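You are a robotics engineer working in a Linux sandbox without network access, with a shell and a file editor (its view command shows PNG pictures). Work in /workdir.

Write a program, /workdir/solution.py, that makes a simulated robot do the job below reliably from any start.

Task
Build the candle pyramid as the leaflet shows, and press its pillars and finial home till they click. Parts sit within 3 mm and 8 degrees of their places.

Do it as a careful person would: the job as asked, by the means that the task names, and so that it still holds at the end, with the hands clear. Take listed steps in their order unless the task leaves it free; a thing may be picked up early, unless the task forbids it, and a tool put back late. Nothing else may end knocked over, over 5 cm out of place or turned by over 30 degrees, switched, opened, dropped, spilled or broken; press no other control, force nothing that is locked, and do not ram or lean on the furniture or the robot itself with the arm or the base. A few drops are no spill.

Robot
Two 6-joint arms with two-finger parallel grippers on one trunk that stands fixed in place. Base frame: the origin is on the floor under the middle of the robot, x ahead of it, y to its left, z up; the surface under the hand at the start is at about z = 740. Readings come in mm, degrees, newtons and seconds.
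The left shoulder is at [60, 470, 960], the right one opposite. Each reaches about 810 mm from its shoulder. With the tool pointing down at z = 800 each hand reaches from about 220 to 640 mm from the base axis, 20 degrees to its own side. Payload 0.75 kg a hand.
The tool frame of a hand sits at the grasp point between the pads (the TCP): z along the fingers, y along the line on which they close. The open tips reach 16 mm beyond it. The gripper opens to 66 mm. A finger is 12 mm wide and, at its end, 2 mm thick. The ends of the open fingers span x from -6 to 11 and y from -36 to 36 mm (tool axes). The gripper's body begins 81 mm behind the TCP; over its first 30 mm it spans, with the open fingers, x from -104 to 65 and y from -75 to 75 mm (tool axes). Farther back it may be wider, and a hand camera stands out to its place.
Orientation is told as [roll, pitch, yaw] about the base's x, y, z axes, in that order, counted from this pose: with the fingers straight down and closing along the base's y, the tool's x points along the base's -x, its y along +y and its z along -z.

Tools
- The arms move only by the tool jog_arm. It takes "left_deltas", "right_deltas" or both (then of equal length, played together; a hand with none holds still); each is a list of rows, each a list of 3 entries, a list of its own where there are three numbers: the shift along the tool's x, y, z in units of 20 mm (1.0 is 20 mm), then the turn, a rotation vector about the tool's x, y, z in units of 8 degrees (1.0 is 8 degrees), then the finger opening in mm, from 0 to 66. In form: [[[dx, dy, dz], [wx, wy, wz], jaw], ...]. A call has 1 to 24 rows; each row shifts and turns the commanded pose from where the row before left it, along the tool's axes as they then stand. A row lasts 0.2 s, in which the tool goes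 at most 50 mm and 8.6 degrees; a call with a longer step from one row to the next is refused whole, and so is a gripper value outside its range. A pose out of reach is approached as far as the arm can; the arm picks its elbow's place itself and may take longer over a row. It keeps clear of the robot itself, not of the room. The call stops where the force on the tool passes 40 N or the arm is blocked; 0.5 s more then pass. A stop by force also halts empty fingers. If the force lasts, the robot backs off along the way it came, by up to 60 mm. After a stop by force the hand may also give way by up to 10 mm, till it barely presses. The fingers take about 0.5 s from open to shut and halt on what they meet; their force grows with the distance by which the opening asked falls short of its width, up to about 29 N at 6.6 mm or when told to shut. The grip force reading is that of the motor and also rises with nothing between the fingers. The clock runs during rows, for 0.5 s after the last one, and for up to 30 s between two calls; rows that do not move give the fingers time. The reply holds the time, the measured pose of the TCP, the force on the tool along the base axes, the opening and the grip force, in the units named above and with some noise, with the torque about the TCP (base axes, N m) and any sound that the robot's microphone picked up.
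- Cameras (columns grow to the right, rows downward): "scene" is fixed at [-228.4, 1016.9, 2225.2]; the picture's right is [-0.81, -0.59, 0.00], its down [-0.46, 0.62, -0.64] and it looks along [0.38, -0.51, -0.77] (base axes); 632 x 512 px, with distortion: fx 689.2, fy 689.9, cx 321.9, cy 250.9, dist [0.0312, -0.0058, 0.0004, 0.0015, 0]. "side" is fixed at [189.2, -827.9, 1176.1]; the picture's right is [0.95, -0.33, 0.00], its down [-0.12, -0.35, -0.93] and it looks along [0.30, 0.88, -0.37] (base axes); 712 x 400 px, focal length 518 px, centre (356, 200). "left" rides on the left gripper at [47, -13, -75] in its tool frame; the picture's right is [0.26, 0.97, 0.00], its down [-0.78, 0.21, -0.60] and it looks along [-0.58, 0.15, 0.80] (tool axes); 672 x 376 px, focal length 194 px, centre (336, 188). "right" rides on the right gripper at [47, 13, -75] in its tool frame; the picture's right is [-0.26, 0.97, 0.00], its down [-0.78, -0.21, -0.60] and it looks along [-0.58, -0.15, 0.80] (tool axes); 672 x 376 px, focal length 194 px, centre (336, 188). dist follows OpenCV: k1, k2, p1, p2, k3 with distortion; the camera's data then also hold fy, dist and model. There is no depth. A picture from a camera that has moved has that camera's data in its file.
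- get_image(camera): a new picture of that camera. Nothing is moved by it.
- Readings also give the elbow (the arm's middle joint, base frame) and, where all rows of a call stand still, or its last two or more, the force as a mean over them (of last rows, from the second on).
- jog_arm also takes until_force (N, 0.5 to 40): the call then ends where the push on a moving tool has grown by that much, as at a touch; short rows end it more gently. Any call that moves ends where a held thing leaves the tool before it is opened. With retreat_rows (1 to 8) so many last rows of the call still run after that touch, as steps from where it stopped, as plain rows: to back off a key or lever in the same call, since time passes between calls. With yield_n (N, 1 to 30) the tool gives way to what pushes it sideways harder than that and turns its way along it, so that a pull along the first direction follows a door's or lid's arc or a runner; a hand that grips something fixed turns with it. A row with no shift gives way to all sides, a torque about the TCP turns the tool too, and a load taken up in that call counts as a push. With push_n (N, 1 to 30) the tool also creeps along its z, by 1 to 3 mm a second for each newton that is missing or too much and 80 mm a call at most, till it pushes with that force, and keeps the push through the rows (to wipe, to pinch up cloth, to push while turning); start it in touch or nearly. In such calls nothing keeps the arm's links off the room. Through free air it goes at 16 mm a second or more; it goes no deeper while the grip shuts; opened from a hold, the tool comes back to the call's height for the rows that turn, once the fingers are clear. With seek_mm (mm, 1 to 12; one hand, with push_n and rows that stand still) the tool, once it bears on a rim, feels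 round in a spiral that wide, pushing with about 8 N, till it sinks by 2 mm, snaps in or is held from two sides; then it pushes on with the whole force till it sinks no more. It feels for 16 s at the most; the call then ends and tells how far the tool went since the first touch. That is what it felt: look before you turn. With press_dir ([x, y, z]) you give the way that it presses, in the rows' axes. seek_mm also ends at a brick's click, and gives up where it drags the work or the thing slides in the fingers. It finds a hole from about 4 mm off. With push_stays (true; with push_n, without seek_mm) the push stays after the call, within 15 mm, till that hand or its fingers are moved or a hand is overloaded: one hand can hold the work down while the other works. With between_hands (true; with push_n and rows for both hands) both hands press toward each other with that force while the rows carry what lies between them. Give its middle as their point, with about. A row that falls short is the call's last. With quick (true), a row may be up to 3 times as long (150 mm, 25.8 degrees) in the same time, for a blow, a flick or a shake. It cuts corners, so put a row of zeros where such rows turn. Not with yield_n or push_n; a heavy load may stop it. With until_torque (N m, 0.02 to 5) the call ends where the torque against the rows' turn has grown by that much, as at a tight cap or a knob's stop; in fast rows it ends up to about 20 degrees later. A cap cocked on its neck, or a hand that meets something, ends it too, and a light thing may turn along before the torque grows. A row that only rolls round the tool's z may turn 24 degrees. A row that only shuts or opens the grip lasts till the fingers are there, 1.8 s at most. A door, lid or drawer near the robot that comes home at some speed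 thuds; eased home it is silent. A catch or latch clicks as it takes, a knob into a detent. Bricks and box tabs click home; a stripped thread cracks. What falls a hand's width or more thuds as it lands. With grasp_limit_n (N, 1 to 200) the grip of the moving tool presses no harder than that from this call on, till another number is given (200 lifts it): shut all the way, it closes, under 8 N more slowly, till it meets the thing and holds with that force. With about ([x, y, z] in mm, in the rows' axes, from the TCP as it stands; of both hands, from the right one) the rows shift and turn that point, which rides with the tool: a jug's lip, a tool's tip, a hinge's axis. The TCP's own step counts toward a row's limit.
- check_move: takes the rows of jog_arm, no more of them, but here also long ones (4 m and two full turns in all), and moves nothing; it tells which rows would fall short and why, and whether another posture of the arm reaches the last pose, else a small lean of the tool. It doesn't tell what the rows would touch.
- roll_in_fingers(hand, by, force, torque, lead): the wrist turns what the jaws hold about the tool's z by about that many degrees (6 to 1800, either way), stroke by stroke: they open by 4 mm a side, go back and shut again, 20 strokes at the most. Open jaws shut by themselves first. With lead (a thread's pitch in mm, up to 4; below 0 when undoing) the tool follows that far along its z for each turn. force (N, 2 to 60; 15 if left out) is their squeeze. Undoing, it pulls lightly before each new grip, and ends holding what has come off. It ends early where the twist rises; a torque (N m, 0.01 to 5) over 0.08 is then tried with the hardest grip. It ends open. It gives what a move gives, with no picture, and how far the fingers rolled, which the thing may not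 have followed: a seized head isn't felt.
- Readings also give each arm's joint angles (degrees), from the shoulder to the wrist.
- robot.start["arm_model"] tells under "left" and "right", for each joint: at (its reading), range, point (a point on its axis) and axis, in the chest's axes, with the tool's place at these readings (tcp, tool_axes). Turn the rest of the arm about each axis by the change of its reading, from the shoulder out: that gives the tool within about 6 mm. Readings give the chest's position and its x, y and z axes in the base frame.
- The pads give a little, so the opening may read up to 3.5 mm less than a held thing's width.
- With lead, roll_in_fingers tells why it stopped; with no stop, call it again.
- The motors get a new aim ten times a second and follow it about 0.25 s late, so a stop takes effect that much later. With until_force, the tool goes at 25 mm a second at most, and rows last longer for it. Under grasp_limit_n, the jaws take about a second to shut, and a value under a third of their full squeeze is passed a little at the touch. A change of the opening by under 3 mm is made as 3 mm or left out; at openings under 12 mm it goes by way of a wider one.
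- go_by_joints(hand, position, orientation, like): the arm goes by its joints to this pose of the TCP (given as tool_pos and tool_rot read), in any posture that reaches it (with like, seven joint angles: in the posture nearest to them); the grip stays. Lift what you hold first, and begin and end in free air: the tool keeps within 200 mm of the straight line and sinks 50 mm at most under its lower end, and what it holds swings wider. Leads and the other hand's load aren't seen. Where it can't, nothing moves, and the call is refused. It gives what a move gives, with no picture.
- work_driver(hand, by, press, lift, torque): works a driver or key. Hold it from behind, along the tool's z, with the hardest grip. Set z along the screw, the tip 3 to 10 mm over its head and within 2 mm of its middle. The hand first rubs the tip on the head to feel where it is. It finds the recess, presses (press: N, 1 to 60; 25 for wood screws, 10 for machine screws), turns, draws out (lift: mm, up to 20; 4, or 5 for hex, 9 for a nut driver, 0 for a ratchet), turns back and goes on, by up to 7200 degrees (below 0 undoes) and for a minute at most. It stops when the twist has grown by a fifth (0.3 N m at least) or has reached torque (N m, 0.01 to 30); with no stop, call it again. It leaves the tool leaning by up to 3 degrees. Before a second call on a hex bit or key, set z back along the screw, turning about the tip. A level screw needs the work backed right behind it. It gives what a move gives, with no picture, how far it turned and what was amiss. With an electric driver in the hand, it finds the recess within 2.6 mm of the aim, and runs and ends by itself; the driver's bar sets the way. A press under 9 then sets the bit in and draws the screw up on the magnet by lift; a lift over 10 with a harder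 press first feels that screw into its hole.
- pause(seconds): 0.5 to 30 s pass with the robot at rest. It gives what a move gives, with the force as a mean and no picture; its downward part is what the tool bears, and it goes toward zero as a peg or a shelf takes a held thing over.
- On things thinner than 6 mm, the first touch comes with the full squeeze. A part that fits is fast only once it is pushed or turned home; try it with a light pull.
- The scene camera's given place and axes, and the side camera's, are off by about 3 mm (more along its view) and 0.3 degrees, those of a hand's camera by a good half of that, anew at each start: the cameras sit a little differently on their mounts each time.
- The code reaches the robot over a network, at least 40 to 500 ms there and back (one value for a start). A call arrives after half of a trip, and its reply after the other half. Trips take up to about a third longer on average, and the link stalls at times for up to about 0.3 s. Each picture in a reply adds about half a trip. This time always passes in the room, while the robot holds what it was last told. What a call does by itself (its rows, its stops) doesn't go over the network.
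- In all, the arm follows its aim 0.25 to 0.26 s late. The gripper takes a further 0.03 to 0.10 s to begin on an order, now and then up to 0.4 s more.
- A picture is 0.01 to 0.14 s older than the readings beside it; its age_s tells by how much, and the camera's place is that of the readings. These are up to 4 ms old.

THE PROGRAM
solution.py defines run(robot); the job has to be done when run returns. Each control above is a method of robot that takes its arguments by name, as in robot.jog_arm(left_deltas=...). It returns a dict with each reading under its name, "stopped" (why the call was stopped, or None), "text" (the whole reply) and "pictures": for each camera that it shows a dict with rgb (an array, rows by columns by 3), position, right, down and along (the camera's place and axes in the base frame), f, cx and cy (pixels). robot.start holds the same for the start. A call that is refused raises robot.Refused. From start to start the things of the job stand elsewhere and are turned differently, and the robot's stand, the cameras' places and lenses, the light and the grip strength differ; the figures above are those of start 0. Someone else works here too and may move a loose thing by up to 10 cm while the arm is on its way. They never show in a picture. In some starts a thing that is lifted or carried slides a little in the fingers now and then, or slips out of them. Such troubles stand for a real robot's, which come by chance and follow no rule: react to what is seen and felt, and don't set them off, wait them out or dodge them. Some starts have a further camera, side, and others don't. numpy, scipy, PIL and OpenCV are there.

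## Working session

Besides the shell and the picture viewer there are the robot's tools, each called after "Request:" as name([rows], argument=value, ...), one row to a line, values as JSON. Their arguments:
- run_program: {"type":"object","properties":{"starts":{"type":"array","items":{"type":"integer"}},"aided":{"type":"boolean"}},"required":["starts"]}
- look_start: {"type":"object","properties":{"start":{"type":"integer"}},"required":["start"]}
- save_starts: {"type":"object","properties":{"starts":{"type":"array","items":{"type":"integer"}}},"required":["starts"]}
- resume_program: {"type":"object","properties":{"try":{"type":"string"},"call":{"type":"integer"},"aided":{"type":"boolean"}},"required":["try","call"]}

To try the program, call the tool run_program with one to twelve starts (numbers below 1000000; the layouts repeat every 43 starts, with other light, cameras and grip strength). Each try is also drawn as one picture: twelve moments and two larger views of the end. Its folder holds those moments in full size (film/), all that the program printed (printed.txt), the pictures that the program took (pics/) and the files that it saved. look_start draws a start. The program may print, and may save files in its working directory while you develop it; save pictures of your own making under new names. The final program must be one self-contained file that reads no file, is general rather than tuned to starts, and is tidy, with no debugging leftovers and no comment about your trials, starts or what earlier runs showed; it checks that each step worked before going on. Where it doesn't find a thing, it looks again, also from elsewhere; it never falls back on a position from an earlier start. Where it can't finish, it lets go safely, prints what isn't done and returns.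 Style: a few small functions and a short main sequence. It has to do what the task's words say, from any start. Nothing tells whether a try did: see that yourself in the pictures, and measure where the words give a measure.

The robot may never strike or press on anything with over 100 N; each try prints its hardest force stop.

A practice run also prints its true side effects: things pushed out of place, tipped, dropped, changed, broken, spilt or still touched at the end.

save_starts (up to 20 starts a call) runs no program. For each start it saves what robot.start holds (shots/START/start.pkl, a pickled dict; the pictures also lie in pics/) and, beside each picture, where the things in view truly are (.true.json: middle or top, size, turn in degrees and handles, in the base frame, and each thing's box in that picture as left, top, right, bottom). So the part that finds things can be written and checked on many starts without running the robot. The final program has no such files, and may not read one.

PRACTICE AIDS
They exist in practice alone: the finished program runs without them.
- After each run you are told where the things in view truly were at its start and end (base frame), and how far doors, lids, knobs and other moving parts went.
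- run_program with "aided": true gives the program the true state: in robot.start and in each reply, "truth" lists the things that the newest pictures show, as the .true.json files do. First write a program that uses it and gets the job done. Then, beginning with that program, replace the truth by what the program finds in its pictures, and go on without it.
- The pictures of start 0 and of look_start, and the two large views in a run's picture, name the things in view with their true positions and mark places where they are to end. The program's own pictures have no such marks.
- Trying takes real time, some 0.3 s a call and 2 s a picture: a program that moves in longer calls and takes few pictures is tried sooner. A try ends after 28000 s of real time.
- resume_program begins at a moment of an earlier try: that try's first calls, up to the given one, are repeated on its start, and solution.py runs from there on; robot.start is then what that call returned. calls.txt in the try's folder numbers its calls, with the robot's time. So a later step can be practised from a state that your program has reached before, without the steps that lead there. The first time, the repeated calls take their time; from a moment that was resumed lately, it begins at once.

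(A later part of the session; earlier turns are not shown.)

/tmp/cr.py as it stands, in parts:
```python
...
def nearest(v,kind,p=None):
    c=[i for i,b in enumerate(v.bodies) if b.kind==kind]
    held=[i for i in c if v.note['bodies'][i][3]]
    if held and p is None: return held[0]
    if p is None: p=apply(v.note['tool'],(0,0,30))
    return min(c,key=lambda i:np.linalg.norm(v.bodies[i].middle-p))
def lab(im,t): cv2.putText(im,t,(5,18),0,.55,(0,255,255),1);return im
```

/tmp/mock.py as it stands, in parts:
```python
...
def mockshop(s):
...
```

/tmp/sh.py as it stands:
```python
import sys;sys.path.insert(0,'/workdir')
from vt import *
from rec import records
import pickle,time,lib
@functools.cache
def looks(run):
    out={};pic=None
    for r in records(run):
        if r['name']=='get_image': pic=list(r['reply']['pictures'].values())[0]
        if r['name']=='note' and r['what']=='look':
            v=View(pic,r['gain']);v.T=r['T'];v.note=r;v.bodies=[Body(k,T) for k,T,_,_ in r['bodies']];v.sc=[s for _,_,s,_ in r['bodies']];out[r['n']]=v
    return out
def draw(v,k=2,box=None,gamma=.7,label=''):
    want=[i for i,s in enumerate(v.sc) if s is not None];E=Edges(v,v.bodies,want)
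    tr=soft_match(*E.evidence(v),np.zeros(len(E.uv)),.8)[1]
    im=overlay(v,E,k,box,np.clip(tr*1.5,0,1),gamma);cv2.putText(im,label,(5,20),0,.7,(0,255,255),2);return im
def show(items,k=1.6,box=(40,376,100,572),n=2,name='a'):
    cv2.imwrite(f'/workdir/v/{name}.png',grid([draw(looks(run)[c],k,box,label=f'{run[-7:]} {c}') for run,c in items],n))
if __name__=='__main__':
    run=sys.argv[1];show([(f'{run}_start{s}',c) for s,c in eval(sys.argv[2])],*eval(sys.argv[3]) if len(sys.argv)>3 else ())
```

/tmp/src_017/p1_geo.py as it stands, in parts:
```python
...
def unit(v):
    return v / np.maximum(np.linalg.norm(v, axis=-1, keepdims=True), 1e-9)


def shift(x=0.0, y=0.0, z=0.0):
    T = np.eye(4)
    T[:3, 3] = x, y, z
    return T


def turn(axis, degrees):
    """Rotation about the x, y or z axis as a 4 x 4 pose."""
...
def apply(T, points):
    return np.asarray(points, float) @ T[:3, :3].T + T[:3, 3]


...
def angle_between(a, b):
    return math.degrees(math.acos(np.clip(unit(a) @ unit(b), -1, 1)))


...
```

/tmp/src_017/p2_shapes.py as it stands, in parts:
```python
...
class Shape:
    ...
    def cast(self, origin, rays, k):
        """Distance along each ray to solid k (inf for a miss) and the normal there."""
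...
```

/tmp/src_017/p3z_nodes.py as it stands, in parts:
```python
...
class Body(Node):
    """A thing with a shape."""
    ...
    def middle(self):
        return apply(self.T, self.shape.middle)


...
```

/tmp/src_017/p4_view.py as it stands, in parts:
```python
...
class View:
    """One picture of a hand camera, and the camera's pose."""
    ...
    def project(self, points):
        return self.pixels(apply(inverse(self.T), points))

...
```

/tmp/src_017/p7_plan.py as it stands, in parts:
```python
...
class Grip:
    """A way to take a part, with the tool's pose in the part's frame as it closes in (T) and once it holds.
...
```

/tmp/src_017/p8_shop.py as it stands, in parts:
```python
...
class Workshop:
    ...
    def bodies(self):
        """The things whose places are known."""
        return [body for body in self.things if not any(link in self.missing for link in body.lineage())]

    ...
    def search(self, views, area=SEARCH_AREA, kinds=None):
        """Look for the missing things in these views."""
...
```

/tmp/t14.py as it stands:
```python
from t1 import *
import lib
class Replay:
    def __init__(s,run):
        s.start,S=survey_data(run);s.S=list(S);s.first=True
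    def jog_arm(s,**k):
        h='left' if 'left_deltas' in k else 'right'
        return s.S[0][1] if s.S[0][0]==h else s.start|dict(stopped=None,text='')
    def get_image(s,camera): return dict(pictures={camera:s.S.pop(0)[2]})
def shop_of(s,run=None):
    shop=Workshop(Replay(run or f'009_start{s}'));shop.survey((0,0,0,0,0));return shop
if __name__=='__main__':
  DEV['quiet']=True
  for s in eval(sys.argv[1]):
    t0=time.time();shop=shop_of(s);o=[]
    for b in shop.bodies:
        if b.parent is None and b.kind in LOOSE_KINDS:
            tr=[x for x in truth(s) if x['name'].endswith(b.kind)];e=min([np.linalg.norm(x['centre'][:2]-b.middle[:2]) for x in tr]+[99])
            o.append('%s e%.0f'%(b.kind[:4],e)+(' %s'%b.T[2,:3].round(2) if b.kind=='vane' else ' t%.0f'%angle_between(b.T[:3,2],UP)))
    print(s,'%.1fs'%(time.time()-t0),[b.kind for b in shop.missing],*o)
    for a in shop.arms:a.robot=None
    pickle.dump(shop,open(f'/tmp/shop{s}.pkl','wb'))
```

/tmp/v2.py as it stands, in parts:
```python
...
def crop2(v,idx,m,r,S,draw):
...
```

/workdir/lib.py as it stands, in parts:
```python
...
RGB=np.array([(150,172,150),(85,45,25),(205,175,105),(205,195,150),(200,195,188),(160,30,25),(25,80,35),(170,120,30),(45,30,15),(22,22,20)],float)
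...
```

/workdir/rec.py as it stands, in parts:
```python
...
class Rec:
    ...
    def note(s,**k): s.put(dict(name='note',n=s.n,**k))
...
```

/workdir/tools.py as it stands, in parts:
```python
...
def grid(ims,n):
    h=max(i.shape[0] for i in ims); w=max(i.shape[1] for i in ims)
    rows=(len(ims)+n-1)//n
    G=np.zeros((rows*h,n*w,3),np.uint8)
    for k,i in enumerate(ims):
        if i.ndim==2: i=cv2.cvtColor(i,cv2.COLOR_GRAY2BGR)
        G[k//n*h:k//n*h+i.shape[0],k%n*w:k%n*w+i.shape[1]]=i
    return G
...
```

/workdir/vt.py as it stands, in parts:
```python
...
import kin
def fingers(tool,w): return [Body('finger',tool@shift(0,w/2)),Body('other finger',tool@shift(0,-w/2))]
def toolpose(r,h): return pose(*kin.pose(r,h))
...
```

View /workdir/start0/pics/000_scene.png

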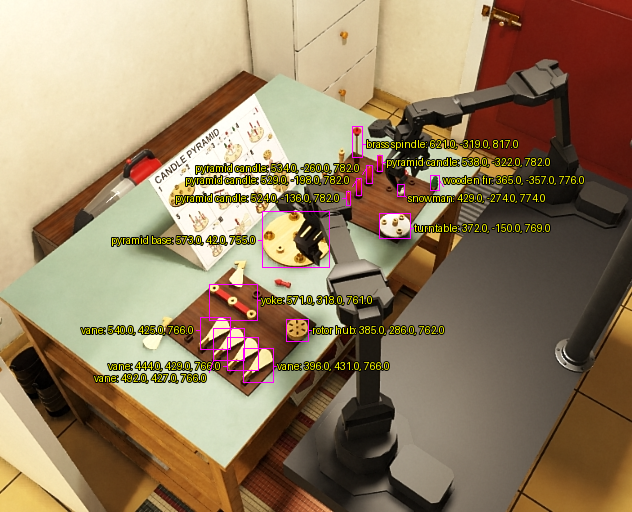

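```bash
cd /tmp; export OMP_NUM_THREADS=1 OPENBLAS_NUM_THREADS=1; cat cr.py | head -30; cat > g1.py <<'E'
from mock import *
from vt import grid
shop,M=mockshop(8)
arm=shop.arms[1]
hubT=shift(400,0,900)
def scene(lean,x,depth,flip=0,h=3,others=range(1,6),z=12):
    hub=Body('hub',hubT);vs=[Body('vane',hubT@shift(0,0,19)@SLOTS[k]) for k in others]
    vane=Body('vane',hubT@shift(0,0,19+15+h)@SLOTS[0])
    g=Grip(shift(x,0,z)@turn('z',flip),lean,5,0,depth)
    tool=vane.T@g.T
    F=[Body('finger',tool@shift(0,2)),Body('other finger',tool@shift(0,-2))]
    v=View(dict(rgb=np.zeros((376,672,3),'u1'),f=194,cx=336,cy=188,position=[0,0,0],right=[1,0,0],down=[0,1,0],along=[0,0,1]))
    v.T=tool@arm.camera.local
    return v,[vane,hub]+vs+F
ims=[]
for lean,x,z in ((-8,6,12),(0,6,12),(8,6,12),(16,6,12),(24,6,12),(32,6,12),(8,2,14),(16,2,14),(24,2,14),(8,10,14),(16,10,14),(24,10,14)):
    v,B=scene(lean,x,8,z=z)
    tip=apply(B[0].T,[0,0,-15]);c=v.project(tip)
    u,w=np.meshgrid(np.arange(-70,70,.35),np.arange(-80,50,.35));uv=np.c_[u.ravel(),w.ravel()]+c
    d,o,col,n=v.cast(uv,B)
    im=RGB[col]*(0.62+0.38*(n@unit(np.array([.3,.5,1]))))[:,None]*np.where(o==0,1.2,1)[:,None]
    im=np.clip(im,0,255).reshape(*u.shape,3)[...,::-1].astype('u1').copy()
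    ray=tip-v.T[:3,3]
    cv2.putText(im,f'lean {lean} x{x} d{np.linalg.norm(ray):.0f} slope{90-angle_between(-ray,UP):.0f} row{c[1]:.0f}',(5,20),0,.55,(0,255,255),2)
    ims.append(im)
cv2.imwrite('/workdir/v/a.png',grid(ims,4))
E
python3 g1.py
```

```text
import sys;sys.path.insert(0,'/tmp');sys.path.insert(0,'/workdir')
from sh import *
def crop(v,i,r=50,S=480,draw=True,at=None,gamma=.8):
    b=v.bodies[i];m=b.middle if at is None else apply(b.T,at)
    # virtual camera aimed at m
    d=unit(m-v.T[:3,3]);rr=unit(np.cross(d,UP));u=np.cross(rr,d)
    a,c=np.meshgrid(np.linspace(-r,r,S),np.linspace(r,-r,S))
    uv=v.project(m+a[...,None]*rr+c[...,None]*u).astype('f4')
    im=(255*(np.clip(v.rgb[...,::-1],0,255)/255)**gamma).astype('u1')
    o=cv2.remap(im,uv[...,0],uv[...,1],cv2.INTER_CUBIC)
    if draw:
        E=Edges(v,v.bodies,[i]);P=E.points-v.T[:3,3];P=P/(P@d)[:,None]*np.linalg.norm(m-v.T[:3,3])
        for x,y in zip(P@rr,P@u): cv2.circle(o,(int((x+r)/2/r*(S-1)*8),int((r-y)/2/r*(S-1)*8)),8,(255,255,0),-1,cv2.LINE_AA,3)
    return o
def nearest(v,kind,p=None):
    c=[i for i,b in enumerate(v.bodies) if b.kind==kind]
    held=[i for i in c if v.note['bodies'][i][3]]
    if held and p is None: return held[0]
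    if p is None: p=apply(v.note['tool'],(0,0,30))
    return min(c,key=lambda i:np.linalg.norm(v.bodies[i].middle-p))
def lab(im,t): cv2.putText(im,t,(5,18),0,.55,(0,255,255),1);return im
```

View /workdir/v/a.png

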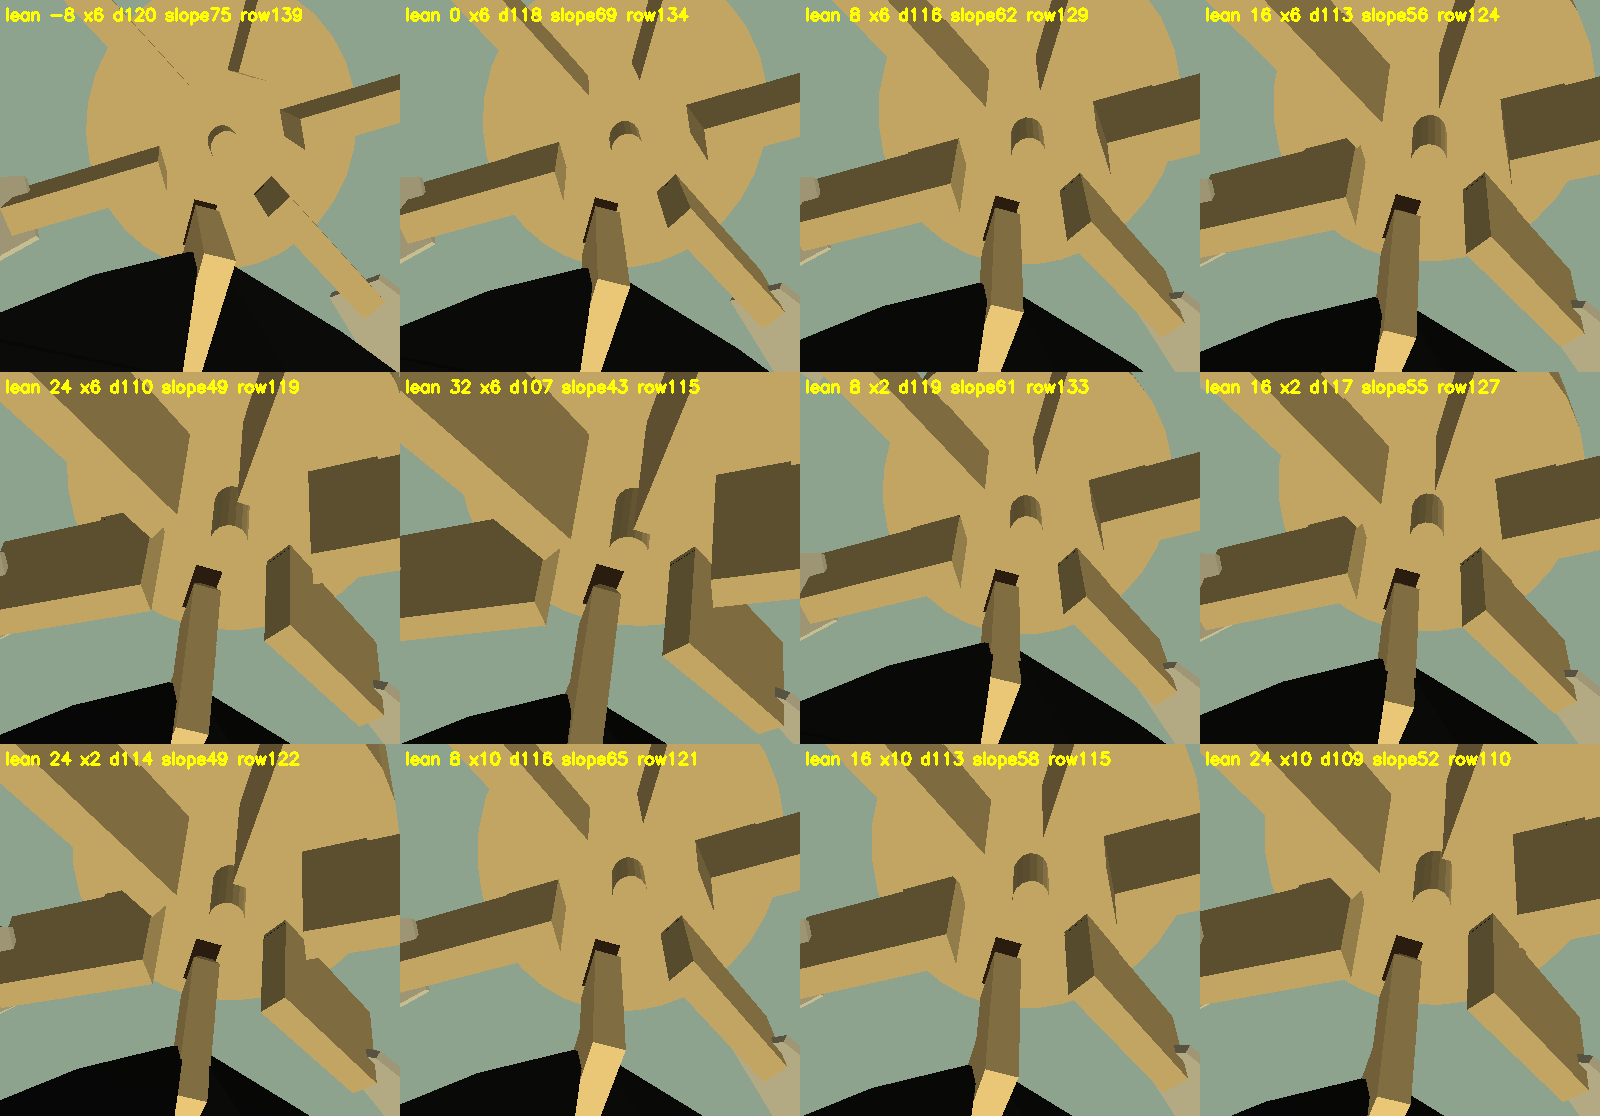

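```bash
cd /workdir/runs; grep -H "PLAN vane\|onward" 01[5-7]_*/out.txt | sed 's/  */ /g' | cut -c1-150 | awk '{print}' | grep "\[ *0\.[0-9]* *-\?0\. *-\(0\.9\|1\|0\.8\)" | head -30; ls | tr '\n' ' ' | cut -c1-2500; df -h /workdir | tail -1
```

```text
015_start271/out.txt:[469 625 3248] PLAN vane left 5.65 [ 7. -0. 11.] [ 0.21 0. -0.98] [ 6. 29. 108. -13. 47. 114.]
015_start271/out.txt:[508 668 3487] PLAN vane left 6.32 [11. -0. 11.] [ 0.21 0. -0.98] [ 8. 23. 119. -15. 41. 117.]
015_start271/out.txt:[548 713 3696] PLAN vane left 8.87 [11. -0. 11.] [ 0.21 0. -0.98] [ 2. 66. 34. -10. 82. 101.]
015_start278/out.txt:[571 882 4349] PLAN vane left 8.82 [11. -0. 11.] [ 0.31 0. -0.95] [ -1. 68. 31. -13. 83. 96.]
017_start35/out.txt:[62 98 459] PLAN vane left 5.65 [ 6. 0. 12.] [ 0.31 -0. -0.95] [ 27. 28. 135. -50. 51. 79.]
004_start0 005_start0 006_start0 006_start43 006_start86 007_start0 007_start129 007_start172 007_start215 007_start43 007_start86 008_start0 008_start13 008_start24 008_start3 008_start33 008_start8 009_start0 009_start1 009_start11 009_start18 009_start2 009_start21 009_start22 009_start35 009_start37 009_start4 009_start5 009_start7 010_start1 010_start11 010_start18 010_start21 010_start4 010_start5 010_start7 011_start0 011_start129 011_start43 011_start86 012_start10 012_start12 012_start15 012_start19 012_start26 012_start29 012_start3 012_start6 013_start13 013_start14 013_start16 013_start17 013_start20 013_start23 013_start24 013_start25 013_start27 013_start28 013_start8 013_start9 014_start2 014_start30 014_start31 014_start32 014_start33 014_start34 014_start36 014_start38 014_start39 014_start40 014_start41 014_start42 015_start259 015_start260 015_start266 015_start269 015_start271 015_start272 015_start276 015_start278 015_start285 015_start289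 015_start293 015_start295 016_start12 016_start15 016_start24 016_start259 016_start271 016_start272 016_start295 016_start35 016_start39 016_start40 016_start5 016_start9 017_start11 017_start12 017_start22 017_start259 017_start269 017_start272 017_start278 017_start35 017_start4 017_start40 017_start6 017_start7 
/dev/vda        252G  5.8G   76G   8% /
```

```bash
cd /tmp; export OMP_NUM_THREADS=1 OPENBLAS_NUM_THREADS=1; W=140 /tmp/lg 015 271 469 600 | head -70;  W=140 /tmp/lg 017 35 62 130 | head -50
```

```text
469 doubted ('vane', 51, 0.2)
469 left (183, 0.50) True
469 SITS vane [-0.45 -0.13 0.33 1.72]
469 STEP vane 4
469 PLAN vane left 5.65 [7. -0. 11.] [0.21 0. -0.98] [6. 29. 108. -13. 47. 114.]
471 near vane (139, 0.56) [0.54 -6.37 -35.09 -0.18 0.46 0.1]
473 near vane (132, 0.59) [-2.9 -4.12 -18.55 -0.12 0.93 -0.21]
475 close [0.16 -0.45 0.16 -0.07 0.02 -0.13]
476 width 3.8 5
478 held (55, 0.54) [0.98 -0.25 0.51 0.75 0.42 0.18] 3.8 None
478 carry 0 [-52. 43. 49. -1. 75. 15.]
480 held (56, 0.53) [0.06 -0.21 0.03 0.04 -0.07 0.31] 3.8 (253, 0.62)
481 at [0. 0. 7.] [-0.67 0.09 1.18 0.04 0.03 -0.16] [2.8 -2.9 1.7]
482 held (57, 0.51) [-0.02 -0.16 0.09 0.14 -0.04 0.14] 3.8 (267, 0.63)
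483 at [0. 0. 3.5] [-0.23 0.44 -0.97 0.05 0.21 0.15] [0.9 -1. 3.3]
484 held (56, 0.47) [0. -0.04 0.02 0.27 -0.01 -0.03] 3.8 (263, 0.59)
485 at [0. 0. -4.] [0.65 -1.43 5.6 -0.57 -0.26 -0.02] [5.9 -8.3 4.]
485 BLOCKED vane (0, 0) 1.6
486 at [-0.4 0.51 8.3] [0.41 -0.28 -1.63 0.03 0.1 -0.08] [-5.1 6.4 -1.4]
487 held (55, 0.51) [-0.09 -0.07 0.1 0.07 -0.07 0.06] 3.8 (270, 0.62)
488 at [-0.4 0.51 4.8] [0.06 -0.79 -0.7 0.1 -0.06 -0.29] [5.5 -8.6 1.6]
489 held (55, 0.48) [-0.02 0.02 0.14 0.13 0.06 -0.08] 3.8 (273, 0.60)
490 at [-0.4 0.51 4.3] [0.94 -0.44 -0.85 -0.14 -0.09 0.12] [6.1 -8.5 0.8]
491 at [-0.4 0.51 3.9] [-1.21 -0.15 -0.6 0.09 0.12 -0.01] [2.6 -4.8 -1.]
492 at [-0.4 0.51 3.9] [-0.44 -0.49 0.74 -0.06 -0.05 -0.09] [-2.2 4.1 -1.]
493 at [-0.4 0.51 -2.7] [1.75 -0.28 4.36 -0.3 -0.26 -0.05] [3.2 -5. 6.8]
493 BLOCKED vane (0, 0) 1.7
494 at [0.2 -0.25 8.36] [0.41 0.33 -1.46 -0.01 0.07 -0.04] [-3.9 6.1 -2.6]
495 held (57, 0.48) [-0.02 0. 0. 0.02 -0.03 0.] 3.8 (270, 0.62)
496 at [0.2 -0.25 4.86] [0.29 0.28 -0.51 0.02 0.05 0.01] [6.5 -8.4 1.2]
497 held (57, 0.52) [-0. -0.01 0.06 0.05 0.03 0.01] 3.8 (272, 0.60)
498 at [0.2 -0.25 -2.64] [0.71 -0.77 4.27 -0.44 -0.31 0.06] [4. -5.4 1.8]
498 BLOCKED vane (1, 0) 1.6
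499 at [-1.04 1.3 8.33] [-0.39 -0.48 0.28 -0.06 0.06 -0.02] [-0.3 -0.4 -2.9]
500 held (52, 0.55) [-0.04 0.01 0.06 -0.03 -0.01 -0.] 3.8 (268, 0.60)
501 at [-1.04 1.3 4.83] [0.13 0.21 -0.65 0.09 -0. 0.12] [6.4 -7.6 1.8]
502 held (56, 0.51) [0.02 -0.05 0.09 0.05 0.08 0.06] 3.8 (263, 0.60)
503 at [-1.04 1.3 -2.67] [0.11 0.11 0.62 -0.02 -0.08 0.12] [6.9 -8.1 1.1]
504 at [-1.04 1.3 -7.17] [-0.25 -0.11 -0.64 0.01 0.36 0.14] [1.1 -0.7 1.4]
505 at [-1.04 1.3 -15.17] [-0.45 -0.39 2.11 0.07 -0.04 -0.06] [5.1 -7.9 1.3]
508 left (128, 0.55) True
508 SITS vane [-0.16 -0.05 0.46 0.99]
508 STEP vane 5
508 PLAN vane left 6.32 [11. -0. 11.] [0.21 0. -0.98] [8. 23. 119. -15. 41. 117.]
510 near vane (145, 0.46) [1.99 -5.67 -34.73 0.11 -0.16 -0.51]
512 near vane (153, 0.52) [0.24 -2.65 -16.15 -0.06 0.22 -0.22]
514 close [0.98 1.26 0.03 -0.12 -0.12 0.09]
515 width 3.8 5
517 held (70, 0.57) [1.05 -0.15 0.51 0.67 1.24 -0.04] 3.8 None
517 carry 0 [-54. 44. 46. 12. 80. -47.]
519 held (71, 0.60) [0.17 0.02 0.3 -0.22 0.06 0.03] 3.8 (238, 0.61)
520 at [0. 0. 7.] [0.65 0.35 0.02 0.03 0.37 0.03] [5.9 -8.9 0.8]
521 held (74, 0.52) [0.08 0.12 0.72 0.11 0.31 -0.19] 3.8 (256, 0.53)
522 at [0. 0. 3.5] [0.34 0.08 0.3 -0.12 0.06 -0.12] [3.4 -5.2 0.4]
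523 held (71, 0.44) [0.03 -0.03 0.13 0.02 -0.12 0.03] 3.8 (264, 0.48)
524 at [0. 0. -4.] [4.34 -1.31 5.09 -0.42 -0.96 0.04] [3.7 -4. 10.8]
524 BLOCKED vane (0, 0) 1.1
525 at [-0.39 -0.04 7.79] [0.65 0.65 0.3 0.09 -0.02 -0.39] [-1.9 1.1 -2.2]
526 held (69, 0.54) [0.01 -0.06 0.41 0.11 0.16 0.06] 3.8 (257, 0.53)
527 at [-0.39 -0.04 4.29] [0.23 -0.15 -1.63 0.17 0.1 0.08] [-4.5 7.2 -1.3]
528 held (69, 0.43) [0.01 0.06 0.13 -0.11 0.01 -0.06] 3.8 (263, 0.52)
529 at [-0.39 -0.04 -3.21] [0.22 -0.33 0.46 0.03 0.21 0.02] [6.2 -9.1 0.5]
530 at [-0.39 -0.04 -7.71] [0.6 -0.32 3.61 0. 0.01 0.03] [6.3 -7. 1.1]
530 BLOCKED vane (0, 0) -4.1
531 at [0.99 0.13 7.] [-0.7 -0.19 -0.48 -0.09 0.03 0.08] [-4.8 6.5 -2.2]
532 held (69, 0.54) [0.02 0.03 0.12 0.01 0.03 -0.06] 3.8 (259, 0.53)
533 at [0.99 0.13 3.5] [-0.12 -0.56 0.52 -0.16 -0.08 -0.04] [-0.4 0.1 1.2]
534 held (69, 0.48) [-0.01 0.04 0.09 -0.09 0. -0.01] 3.8 (259, 0.53)
535 at [0.99 0.13 3.] [-0.84 0.06 -0.08 0.15 0.06 0.03] [-4.7 7.3 -1.4]
536 at [0.99 0.13 2.6] [-0.72 0.03 1.7 -0.02 0.28 -0.02] [1.3 -3.2 1.4]
62 left (184, 0.65) True
62 SITS vane [-0.19 -0.24 -0.9 2.]
62 STEP vane 2
62 PLAN vane left 5.65 [6. 0. 12.] [0.31 -0. -0.95] [27. 28. 135. -50. 51. 79.]
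64 near vane (151, 0.49) [-4.94 -28.39 -24.19 -0.72 0.76 0.01]
64 twin vane 0.65 0.6 0.27
64 TROUBLE vane 2 it lies the other way round
64 STEP vane 2
64 PLAN vane None inf
64 PASS inf None
64 aside 8.75 10
66 near vane (200, 0.60) [-2.45 -1.53 -33.89 0.2 -0.24 0.07]
66 twin vane 0.75 0.59 -1.64
68 near vane (176, 0.57) [-1.18 -0.65 -15.57 0.07 -0.2 0.18]
69 close [-0.14 -0.55 0.85 0.03 -0.26 -0.32]
70 width 8.9 10
72 held (158, 0.59) [-1.1 0.59 -0.43 1.64 4.17 -0.32] 8.9 None
72 carry 13 [-21. 40. 97. 3. 74. 17.]
74 held (159, 0.54) [0.07 0.14 0.17 0.3 0.45 0.28] 8.9 None
79 left (179, 0.62) True
79 STEP vane 2
79 PLAN vane None inf
79 PASS 2.05 ('left', 1.6, array([66. , -4.65, 7.21]), array([0.18, -0.76, -0.63]), 3)
81 near vane (234, 0.59) [4.88 -29.15 -20.99 -1.21 0.78 0.41]
81 twin vane 0.73 0.67 -0.39
83 near vane (248, 0.53) [4.97 -13.67 -7.93 -0.21 -0.41 -0.22]
84 close [0.42 -0.78 -0.39 0.39 0.01 0.04]
85 width 1.0 1.6
87 held (61, 0.63) [0.47 -0.37 0.17 -0.1 -0.7 0.78] 1.0 None
87 onward 1.51 (array([-0.31, 0. , -0.95]), 14.84230323217649)
87 meeting 1.45 [462. 132. 953.] (array([-31., 17., 115., -94., 42., 44.]), array([0.16, -0.88, -0.45])) (array([44., 51., 53., 76., 43., -2
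89 held (65, 0.66) [0.08 0.06 -0.2 0.1 0.2 -0.1] 1.0 None
91 near vane (188, 0.47) [1.65 34.66 -5.05 -0.18 -0.88 0.46]
93 near vane (210, 0.50) [-1.22 16.32 -2.08 0.06 -0.14 0.22]
95 close [-0.78 0.59 0.22 -0.14 -0.35 -0.2]
96 width 4.1 5
99 given (217, 0.63)
100 moved? vane 235.0 0.41 -> 0.53 YES [-1.33 0.13 2.24 -0.64 -0.76 -0.34]
100 held (235, 0.53) [-0.92 -0.47 3. -0.39 -0.73 -1.01] 4.1 None
100 carry 1 [65. 41. 85. -8. 38. 27.]
103 moved? vane 235.0 0.35 -> 0.37 [0.11 -0.1 -1.06 -0.67 -0.73 0.31]
103 held (234, 0.34) [-0.05 -0.1 0.13 -0.44 -0.22 0.] 3.8 (124, 0.62)
104 at [0. 0. 7.] [1.42 1.14 1.69 0.49 -0.19 0.04] [-1.8 -3.3 1.6]
105 moved? vane 230.0 0.33 -> 0.33 [-0.97 -0.04 0.26 -0.4 -0.75 -0.02]
105 held (233, 0.32) [-0.11 -0.06 0.15 -0.17 -0.08 0.04] 3.8 (94, 0.60)
106 at [0. 0. 3.5] [0.05 -0.24 0.6 -0.04 0.11 0.05] [-1. -2.7 1.5]
107 moved? vane 237.0 0.32 -> 0.33 [0.87 0.01 -2.38 -0.38 -0.92 0.27]
107 held (234, 0.31) [0.07 -0.03 -0.1 0.05 -0.11 -0.02] 3.8 (90, 0.54)
108 at [0. 0. 3.] [0.45 0.43 -1.15 -0.18 0.03 0.05] [-2.2 -4.5 0.9]
109 at [0. 0. -4.] [0.22 -0.79 -1.17 -0.32 0.04 -0.08] [-0.2 0.2 1.1]
```

```bash
cd /tmp; export OMP_NUM_THREADS=1 OPENBLAS_NUM_THREADS=1; ls /workdir/runs/015_start271 | head -30 | tr '\n' ' '; python3 v2.py 015 "[(271,478),(271,482),(271,484),(271,502),(271,523),(271,528)]" vane hub "r=26,at=(0,0,-4)"
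```

```text
calls.txt ck105.pkl ck136.pkl ck158.pkl ck221.pkl ck222.pkl ck223.pkl ck224.pkl ck225.pkl ck226.pkl ck227.pkl ck228.pkl ck232.pkl ck25.pkl ck268.pkl ck281.pkl ck312.pkl ck325.pkl ck345.pkl ck373.pkl ck382.pkl ck406.pkl ck41.pkl ck426.pkl ck447.pkl ck469.pkl ck508.pkl ck548.pkl ck559.pkl ck574.pkl Traceback (most recent call last):
  File "/tmp/v2.py", line 19, in <module>
    sheet(sys.argv[1],eval(sys.argv[2]),sys.argv[3],sys.argv[4],**eval('dict(%s)'%(sys.argv[5] if len(sys.argv)>5 else '')))
    ~~~~~^^^^^^^^^^^^^^^^^^^^^^^^^^^^^^^^^^^^^^^^^^^^^^^^^^^^^^^^^^^^^^^^^^^^^^^^^^^^^^^^^^^^^^^^^^^^^^^^^^^^^^^^^^^^^^^^^^^
  File "/tmp/v2.py", line 15, in sheet
    v=looks(f'{run}_start{s}')[c];i=nearest(v,kind);m=apply(v.bodies[i].T,at);j=nearest(v,target,m)
      ~~~~~~~~~~~~~~~~~~~~~~~~^^^
KeyError: 478
```

View /workdir/v/a.png

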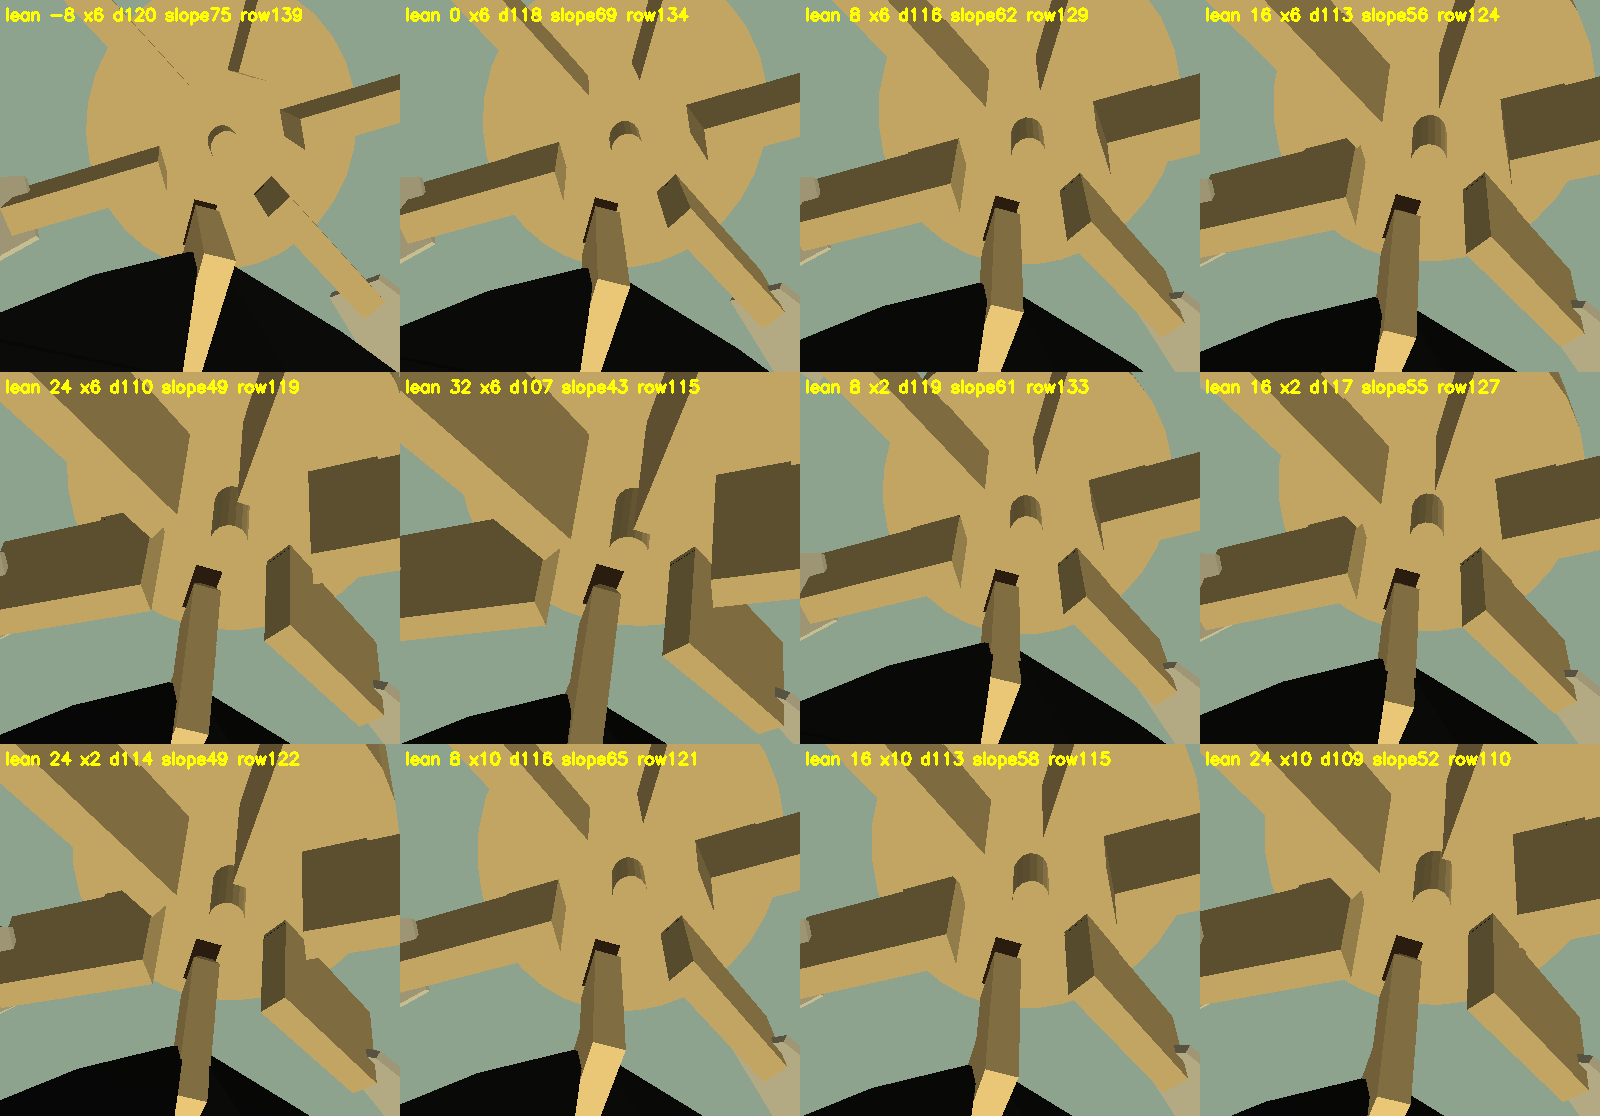

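```bash
cd /workdir/runs/015_start271; ls -la | grep -v "ck[0-9]*.pkl"; ls pics | head; ls pics | wc -l; cd /tmp; python3 -c "
from sh import *
L=looks('015_start271');print(len(L),sorted(L)[-30:])"
```

```text
total 52792
drwxr-xr-x   2 agent agent    4096 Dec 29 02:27 .
drwxr-xr-x 110 agent agent    4096 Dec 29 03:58 ..
-rw-r--r--   1 agent agent   12489 Jan  1  1970 calls.txt
-rw-r--r--   1 agent agent 1349009 Jan  1  1970 film.png
-rw-r--r--   1 agent agent   53088 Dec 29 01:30 out.txt
-rw-r--r--   1 agent agent      51 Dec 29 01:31 printed.txt
-rw-r--r--   1 agent agent    1039 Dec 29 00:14 solution.py
0
0 []ls: cannot access 'pics': No such file or directory
ls: cannot access 'pics': No such file or directory
```

```bash
cd /workdir/runs; python3 - <<'E'
import glob,re,collections,numpy as np
D=collections.defaultdict(list)
for f in sorted(glob.glob('01[3-7]_*/out.txt')):
    first=True
    for l in open(f):
        if ' carry ' in l: first=True
        m=re.search(r'BLOCKED (\w+) \((.*?)\) (\S+)',l)
        if m:
            D[m[1],f[:3]].append(float(m[3]))
for k in sorted(D): print(k,len(D[k]),sorted(D[k])[::max(1,len(D[k])//20)])
E
python3 /tmp/st3.py 017 2>&1 | tail -30 | cut -c1-200
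```

```text
('candle', '015') 41 [-3.5, -1.3, -1.3, -1.1, -1.0, -0.9, -0.9, -0.9, -0.8, -0.8, -0.7, -0.5, -0.5, -0.5, -0.4, -0.4, -0.4, -0.3, -0.2, 0.2, 0.4]
('candle', '016') 10 [-1.1, -0.5, -0.5, -0.4, -0.4, -0.1, -0.0, 0.0, -0.0, 0.1]
('finial', '015') 8 [0.1, 0.2, 0.3, 0.4, 0.4, 0.4, 0.5, 0.7]
('hub', '017') 2 [0.8, 1.3]
('pillar', '015') 7 [-1.0, -0.3, -0.1, -0.0, 0.2, 0.3, 1.3]
('pillar', '016') 1 [-0.5]
('pillar', '017') 16 [-0.7, -0.6, -0.6, -0.4, -0.2, -0.1, 0.3, 0.7, 0.9, 1.0, 1.6, 1.9, 2.0, 2.1, 2.1, 2.6]
('snowman', '016') 1 [-3.4]
('spindle', '015') 13 [-0.9, -0.8, -0.4, 1.0, 1.1, 1.2, 1.3, 1.3, 1.3, 1.5, 1.8, 2.9, 3.5]
('spindle', '016') 3 [1.3, 1.4, 1.5]
('spindle', '017') 1 [2.0]
('toadstool', '015') 2 [-3.5, -3.1]
('turntable', '015') 7 [-3.1, -2.2, -1.3, -1.2, -1.2, -1.1, -1.0]
('vane', '015') 17 [-9.3, -7.2, -4.5, -4.1, 1.1, 1.3, 1.6, 1.6, 1.6, 1.7, 1.7, 2.0, 2.4, 3.2, 3.4, 6.1, 8.6]
('vane', '016') 18 [-6.1, -5.8, -5.7, -5.0, 0.5, 0.5, 0.5, 0.7, 0.7, 0.7, 0.7, 0.9, 0.9, 1.1, 1.4, 1.9, 2.0, 2.0]
('vane', '017') 79 [-10.8, -7.1, -3.8, -3.5, -3.0, -2.6, -2.4, -2.2, -2.0, -1.8, -1.5, -1.4, -1.3, -1.2, -1.0, -0.7, -0.6, -0.5, -0.4, -0.2, -0.0, 0.4, 0.5, 0.7, 0.9, 1.2, 2.0]
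('yoke', '015') 10 [-1.9, -1.5, -1.3, -1.3, -0.9, -0.8, -0.6, -0.6, 0.5, 0.9]
vane       n10 bottom 0.5+-1.2 F 5.7 first [-0.1  0.4  0.2  0.2 -0.4  0.1] sd [1.  1.  1.3 2.3 1.2 1.3] later [-0.2  0.1  1.1 -0.2 -1.   0. ] sd [1.  0.4 1.7 2.3 1.4 0.7] blocked 4 h [-1.3 -0.4 -0.2 -
finial     n1 bottom 1.8+-0.0 F 11.9 first [-0.9  0.1 -0.2 -0.2 -1.2  0.2] sd [0. 0. 0. 0. 0. 0.] later [-0.2 -0.1  0.1  0.2  0.   0.2] sd [0. 0. 0. 0. 0. 0.] blocked 0 h []
turntable  n4 bottom -0.6+-0.3 F 6.6 first [-0.4 -0.1 -0.2 -0.3 -0.  -0.3] sd [0.3 0.1 0.1 0.1 0.5 0.7] later [-0.1 -0.   0.1 -0.  -0.4 -0.2] sd [0.1 0.  0.  0.  0.2 0.1] blocked 0 h []
pillar     n8 bottom 1.7+-0.5 F 4.9 first [-0.7 -0.1  0.3  0.1 -0.9 -0. ] sd [0.3 0.2 0.1 0.2 0.3 0.2] later [ 0.  -0.  -0.1  0.1 -0.   0.1] sd [0.  0.1 0.1 0.1 0.1 0.3] blocked 4 h [-0.6 -0.1  0.7 -0
yoke       n4 bottom 0.0+-0.6 F 4.2 first [-0.1 -0.   0.   0.1 -0.2  0.3] sd [0.4 0.2 0.1 0.6 0.3 0.5] later [-0.2  0.2  0.8 -0.3 -0.8  0.4] sd [0.2 0.2 0.8 0.4 0.6 0.4] blocked 0 h []
spindle    n4 bottom 1.5+-0.2 F 9.0 first [-0.1 -0.   0.1 -0.  -0.1 -0.1] sd [1.7 0.3 0.4 0.3 1.2 0. ] later [ 0.1  0.1 -0.1 -0.2  0.1 -0.1] sd [0.1 0.1 0.5 0.1 0.3 0.4] blocked 1 h [2.]
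hub        n4 bottom 2.2+-0.3 F 6.1 first [-0.5  0.1 -0.3  0.3  0.4 -0.1] sd [0.5 0.1 0.3 0.1 0.6 0.1] later [-0.1  0.   0.1  0.  -0.4 -0. ] sd [0.1 0.  0.  0.  0.3 0.1] blocked 2 h [1.3 0.8]
```

```bash
cd /tmp; grep -H "ACROSS vane\|TROUBLE" /workdir/runs/017_*/out.txt | sed 's/.*017_start//;s/\/out.txt:\[/ /;s/ [0-9]* [0-9]*\]//;s/  */ /g' | cut -c1-110 | awk '{print}' | head -120; cat ed.py
```

```text
11 79 ACROSS vane (55, 0.1594242056441283) [-0.02 0. 0.03] [ 0.01 -0.01 0.01]
11 103 ACROSS vane (54, 0.2817503096611982) [ 0.02 0.11 -0.02] [ 0.33 -0.54 -0.04]
11 130 TROUBLE vane 1 it doesn't go in
11 145 ACROSS vane (62, 0.34200430061212783) [0.25 1.4 0.97] [-0.49 1.71 -0.33]
11 163 ACROSS vane (66, 0.42391469680751637) [0.35 0.86 0.74] [-1. 1.44 -0.61]
11 185 TROUBLE vane 1 it doesn't go in
11 202 ACROSS vane (59, 0.32108913589698734) [-0.32 0.38 0.71] [-1.05 1.34 -0.23]
11 202 TROUBLE vane 1 its place has moved
11 211 TROUBLE vane 1 it didn't stay where it was put
12 63 TROUBLE vane 1 it has shifted in the fingers
12 71 TROUBLE vane 1 it didn't stay where it was put
12 164 ACROSS vane (67, 0.2793074508950501) [-3.2 1.33 0.99] [1.21 1.48 1.11]
12 221 TROUBLE click stopped in row 2 (left hand): the force on the tool passed its limit at 40 N (the reading
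22 89 ACROSS vane (50, 0.4224013861057723) [-3.95 -0.95 1.45] [-1.23 2.19 -0.59]
22 111 ACROSS vane (61, 0.42527226429946413) [-0.28 -0.09 0.46] [-0.63 1.46 0. ]
22 140 TROUBLE vane 1 it doesn't go in
22 155 ACROSS vane (55, 0.4227984922667506) [-3.15 -2.35 4. ] [-5.06 -0.47 -2.9 ]
22 176 ACROSS vane (65, 0.44733212063603467) [-0.28 -0.19 1.24] [-0.14 -2.41 -0.29]
22 198 TROUBLE vane 1 its place has moved
22 216 ACROSS vane (51, 0.47309535217311965) [-2.02 -1.19 7.76] [-4.01 0.95 -1.11]
22 242 ACROSS vane (60, 0.4325631979548702) [-3.16 -1.23 3.55] [-3.16 0.87 -0.78]
259 179 TROUBLE pillar 2 its place has moved
259 335 ACROSS vane (105, 0.5410070846313643) [-1.56 -0.2 2.48] [-0.79 1.3 0.02]
259 357 ACROSS vane (63, 0.4327789795976118) [-0.73 -0.32 1. ] [-0.26 0.27 -0.63]
259 381 TROUBLE vane 1 it doesn't go in
269 282 ACROSS vane (125, 0.43749506818311956) [ 1.95 -0.32 1.82] [-0.48 -0.84 0.51]
269 307 ACROSS vane (88, 0.4104941354521886) [-1.88 -0.28 0.74] [-0.55 1.64 0.07]
272 236 TROUBLE vane 1 its stand came along
272 250 TROUBLE vane 1 its place has moved
272 267 ACROSS vane (65, 0.23199522177063503) [-0.16 0.1 0.01] [-0.01 -0. 0.05]
278 261 ACROSS vane (105, 0.09586847721171225) [-0.02 0.04 0.07] [-0.01 0. 0.01]
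278 289 ACROSS vane (140, 0.10151193237320012) [-0.27 -0.09 0.08] [-0. 0. 0.23]
278 321 TROUBLE vane 2 it doesn't go in
35 64 TROUBLE vane 2 it lies the other way round
35 164 TROUBLE vane 4 no grip would do
35 167 TROUBLE vane 4 no grip would do
35 169 TROUBLE vane 4 no grip would do
35 171 TROUBLE vane 4 no grip would do
35 173 TROUBLE vane 4 no grip would do
35 175 TROUBLE vane 4 no grip would do
4 90 ACROSS vane (114, 0.4018582106872042) [-2.88 -1.61 5.06] [-2.18 0.19 -0.07]
4 112 TROUBLE vane 1 its place has moved
4 125 ACROSS vane (130, 0.49472921744605997) [-3.57 -5.6 2.18] [-19.16 0.2 -3.68]
4 125 TROUBLE vane 1 its place has moved
4 142 ACROSS vane (104, 0.08854858692954169) [-0.01 -0. 0.01] [ 0. -0. 0.]
4 144 TROUBLE vane 1 it has shifted in the fingers
4 153 TROUBLE vane 1 it didn't stay where it was put
4 163 TROUBLE vane 1 it isn't where it was
40 44 TROUBLE vane 1 it isn't where it was
40 48 TROUBLE vane 1 it isn't where it was
40 52 TROUBLE vane 1 it isn't where it was
40 56 TROUBLE vane 1 it isn't where it was
40 60 TROUBLE vane 1 it isn't where it was
40 64 TROUBLE vane 1 it isn't where it was
6 74 ACROSS vane (63, 0.3859958237588858) [3.64 0.26 4.15] [-7.24 -3.54 -2.06]
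6 83 TROUBLE vane 1 its place has moved
6 100 ACROSS vane (43, 0.4312358579402324) [-3.62 -8.43 2.17] [-19.02 -2.38 -4.79]
6 100 TROUBLE vane 1 its place has moved
6 106 TROUBLE vane 1 its place has moved
6 169 ACROSS vane (56, 0.4195800870588718) [ 0.74 0.11 -0. ] [0.09 0.91 0.37]
6 192 ACROSS vane (65, 0.4268097500171116) [1.17 0.09 0.39] [-0.01 0.31 0.23]
6 224 TROUBLE vane 1 it doesn't go in
7 70 TROUBLE vane 1 it isn't where it was
7 76 TROUBLE vane 1 it isn't where it was
7 82 TROUBLE vane 1 it isn't where it was
7 83 TROUBLE vane 1 there is no place to put it down
7 84 TROUBLE vane 1 there is no place to put it down
def sub(p,*pairs):
    p='/workdir/src/'+p;s=open(p).read()
    for a,b in pairs:
        assert s.count(a)==1,(p,a,s.count(a))
        s=s.replace(a,b)
    open(p,'w').write(s)
def between(p,a,b,new):
    p='/workdir/src/'+p;s=open(p).read();i=s.index(a);j=s.index(b,i) if b else len(s)
    open(p,'w').write(s[:i]+new+s[j:])
```

```bash
cd /tmp; export OMP_NUM_THREADS=1 OPENBLAS_NUM_THREADS=1; W=150 /tmp/lg 017 40 38 53 | cut -c1-150; W=150 /tmp/lg 017 7 58 83; python3 - <<'E'
from v2 import *
ims=[]
for s,c in [(40,44),(40,46),(40,48),(7,70),(7,76),(7,68)]:
    L=looks(f'017_start{s}');c=max(k for k in L if k<=c);v=L[c];i=nearest(v,'vane',None)
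    if s==7: i=min([k for k,b in enumerate(v.bodies) if b.kind=='vane'],key=lambda k:-v.bodies[k].middle[2])
    for d in (0,1): ims.append(lab(crop2(v,[i],v.bodies[i].middle,70,390,d),f'{s} {c} {v.note["side"]} {v.sc[i]}'))
cv2.imwrite('/workdir/v/a.png',grid(ims,4))
E
```

```text
42 left (338, 0.75) True
42 STEP vane 1
42 PLAN vane None inf
42 PASS 1.04 ('left', 1.6, array([66. , -4.65, 7.21]), array([-0.62, 0.12, -0.78]), 3)
44 doubted ('hub', 165, 0.24) ('vane', 177, 0.2)
44 near vane (177, 0.20) [-22.58 6.43 -28.04 0.09 0.14 -0.61]
44 twin vane 0.27 0.24 -0.24
44 moved? vane 178.0 0.2 -> 0.23 [-0.09 -0.34 -0.24 0.12 1.5 0.3]
44 TROUBLE vane 1 it isn't where it was
46 STEP vane 1
46 PLAN vane None inf
46 PASS 1.15 ('left', 1.6, array([66. , -4.65, 7.21]), array([-0.63, 0.12, -0.77]), 3)
48 doubted ('hub', 162, 0.21) ('vane', 178, 0.22)
48 near vane (178, 0.21) [-21.51 5.66 -26.75 0.16 0.33 -0.19]
48 twin vane 0.26 0.21 -0.18
48 moved? vane 177.0 0.22 -> 0.23 [-0.13 -0.32 -0.18 -0.05 0.98 0.61]
48 TROUBLE vane 1 it isn't where it was
50 STEP vane 1
50 PLAN vane None inf
50 PASS 1.17 ('left', 1.6, array([66. , -4.65, 7.21]), array([-0.63, 0.12, -0.77]), 3)
52 doubted ('hub', 165, 0.22) ('vane', 175, 0.19)
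52 near vane (175, 0.19) [-23.48 5.61 -26.87 0.05 0.34 -0.03]
52 twin vane 0.24 0.22 -0.28
52 moved? vane 176.0 0.19 -> 0.2 [-0.49 0.12 -0.56 0.8 0.95 0.09]
52 TROUBLE vane 1 it isn't where it was
59 near vane (246, 0.44) [11.06 15.83 -23.1 -0.54 -0.46 -0.17]
59 twin vane 0.44 0.33 -1.24
61 near vane (254, 0.37) [3.77 9.68 -10.69 -0.07 -0.15 -0.13]
61 moved? vane 247.0 0.37 -> 0.38 [0.55 0.46 -0.99 0.26 -0.35 0.73]
63 close [0.96 0.87 -0.82 -0.11 0.28 0.08]
64 width 1.0 1.6
66 held (214, 0.53) [-0.53 0.62 1. -1.43 -1.88 -0.38] 1.0 None
66 onward 1.58 (array([-0.31, 0. , -0.95]), 25.0)
66 meeting 1.11 [289. -151. 946.] (array([-83., 40., 65., 67., 36., -21.]), array([0.62, -0.66, -0.43])) (array([29., 17., 104., 51., 84., -6.]), arra
68 moved? vane 211.0 0.33 -> 0.33 [-0.3 0.07 2.48 -1.72 -0.33 -0.66]
68 held (215, 0.33) [-0.15 0.1 0.61 -0.12 0.23 0.01] 1.0 None
70 doubted ('vane', 221, 0.03)
70 near vane (221, 0.03) [-22.25 20.71 -18.98 -0.11 -0.09 0.09]
70 moved? vane 207.0 0.03 -> 0.31 [-1.9 0.56 -6.36 2.35 1.51 1.21]
70 TROUBLE vane 1 it isn't where it was
71 STEP vane 1
71 onward 1.58 (array([-0.31, 0. , -0.95]), 25.0)
71 meeting 1.12 [286. -99. 946.] (array([-86., 38., 69., 71., 51., -33.]), array([0.76, -0.48, -0.43])) (array([37., 29., 85., 47., 93., -4.]), array(
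74 held (215, 0.42) [-0.03 0.04 0.3 0.07 0.3 0.04] 1.0 None
76 doubted ('vane', 225, 0.06)
76 near vane (225, 0.05) [-24.27 14.38 -19.88 0.1 0. -0.33]
76 moved? vane 204.0 0.06 -> 0.3 [0.7 -0.48 -8.02 2.89 1.89 0.4]
76 TROUBLE vane 1 it isn't where it was
77 STEP vane 1
77 onward 1.58 (array([-0.31, 0. , -0.95]), 25.0)
77 meeting 1.12 [286. -99. 946.] (array([-86., 37., 69., 72., 51., -33.]), array([0.76, -0.49, -0.43])) (array([37., 29., 85., 47., 93., -4.]), array(
80 held (212, 0.43) [-0.01 0.02 0.21 0.02 0.19 0.] 1.0 None
82 doubted ('vane', 221, 0.03)
82 near vane (221, 0.03) [-25.38 14.34 -19.4 -0.01 -0.06 0.19]
82 moved? vane 209.0 0.03 -> 0.28 [-0.21 -0.47 -5.85 2.39 1.61 0.28]
82 TROUBLE vane 1 it isn't where it was
83 STEP vane 1
83 TROUBLE vane 1 there is no place to put it down
```

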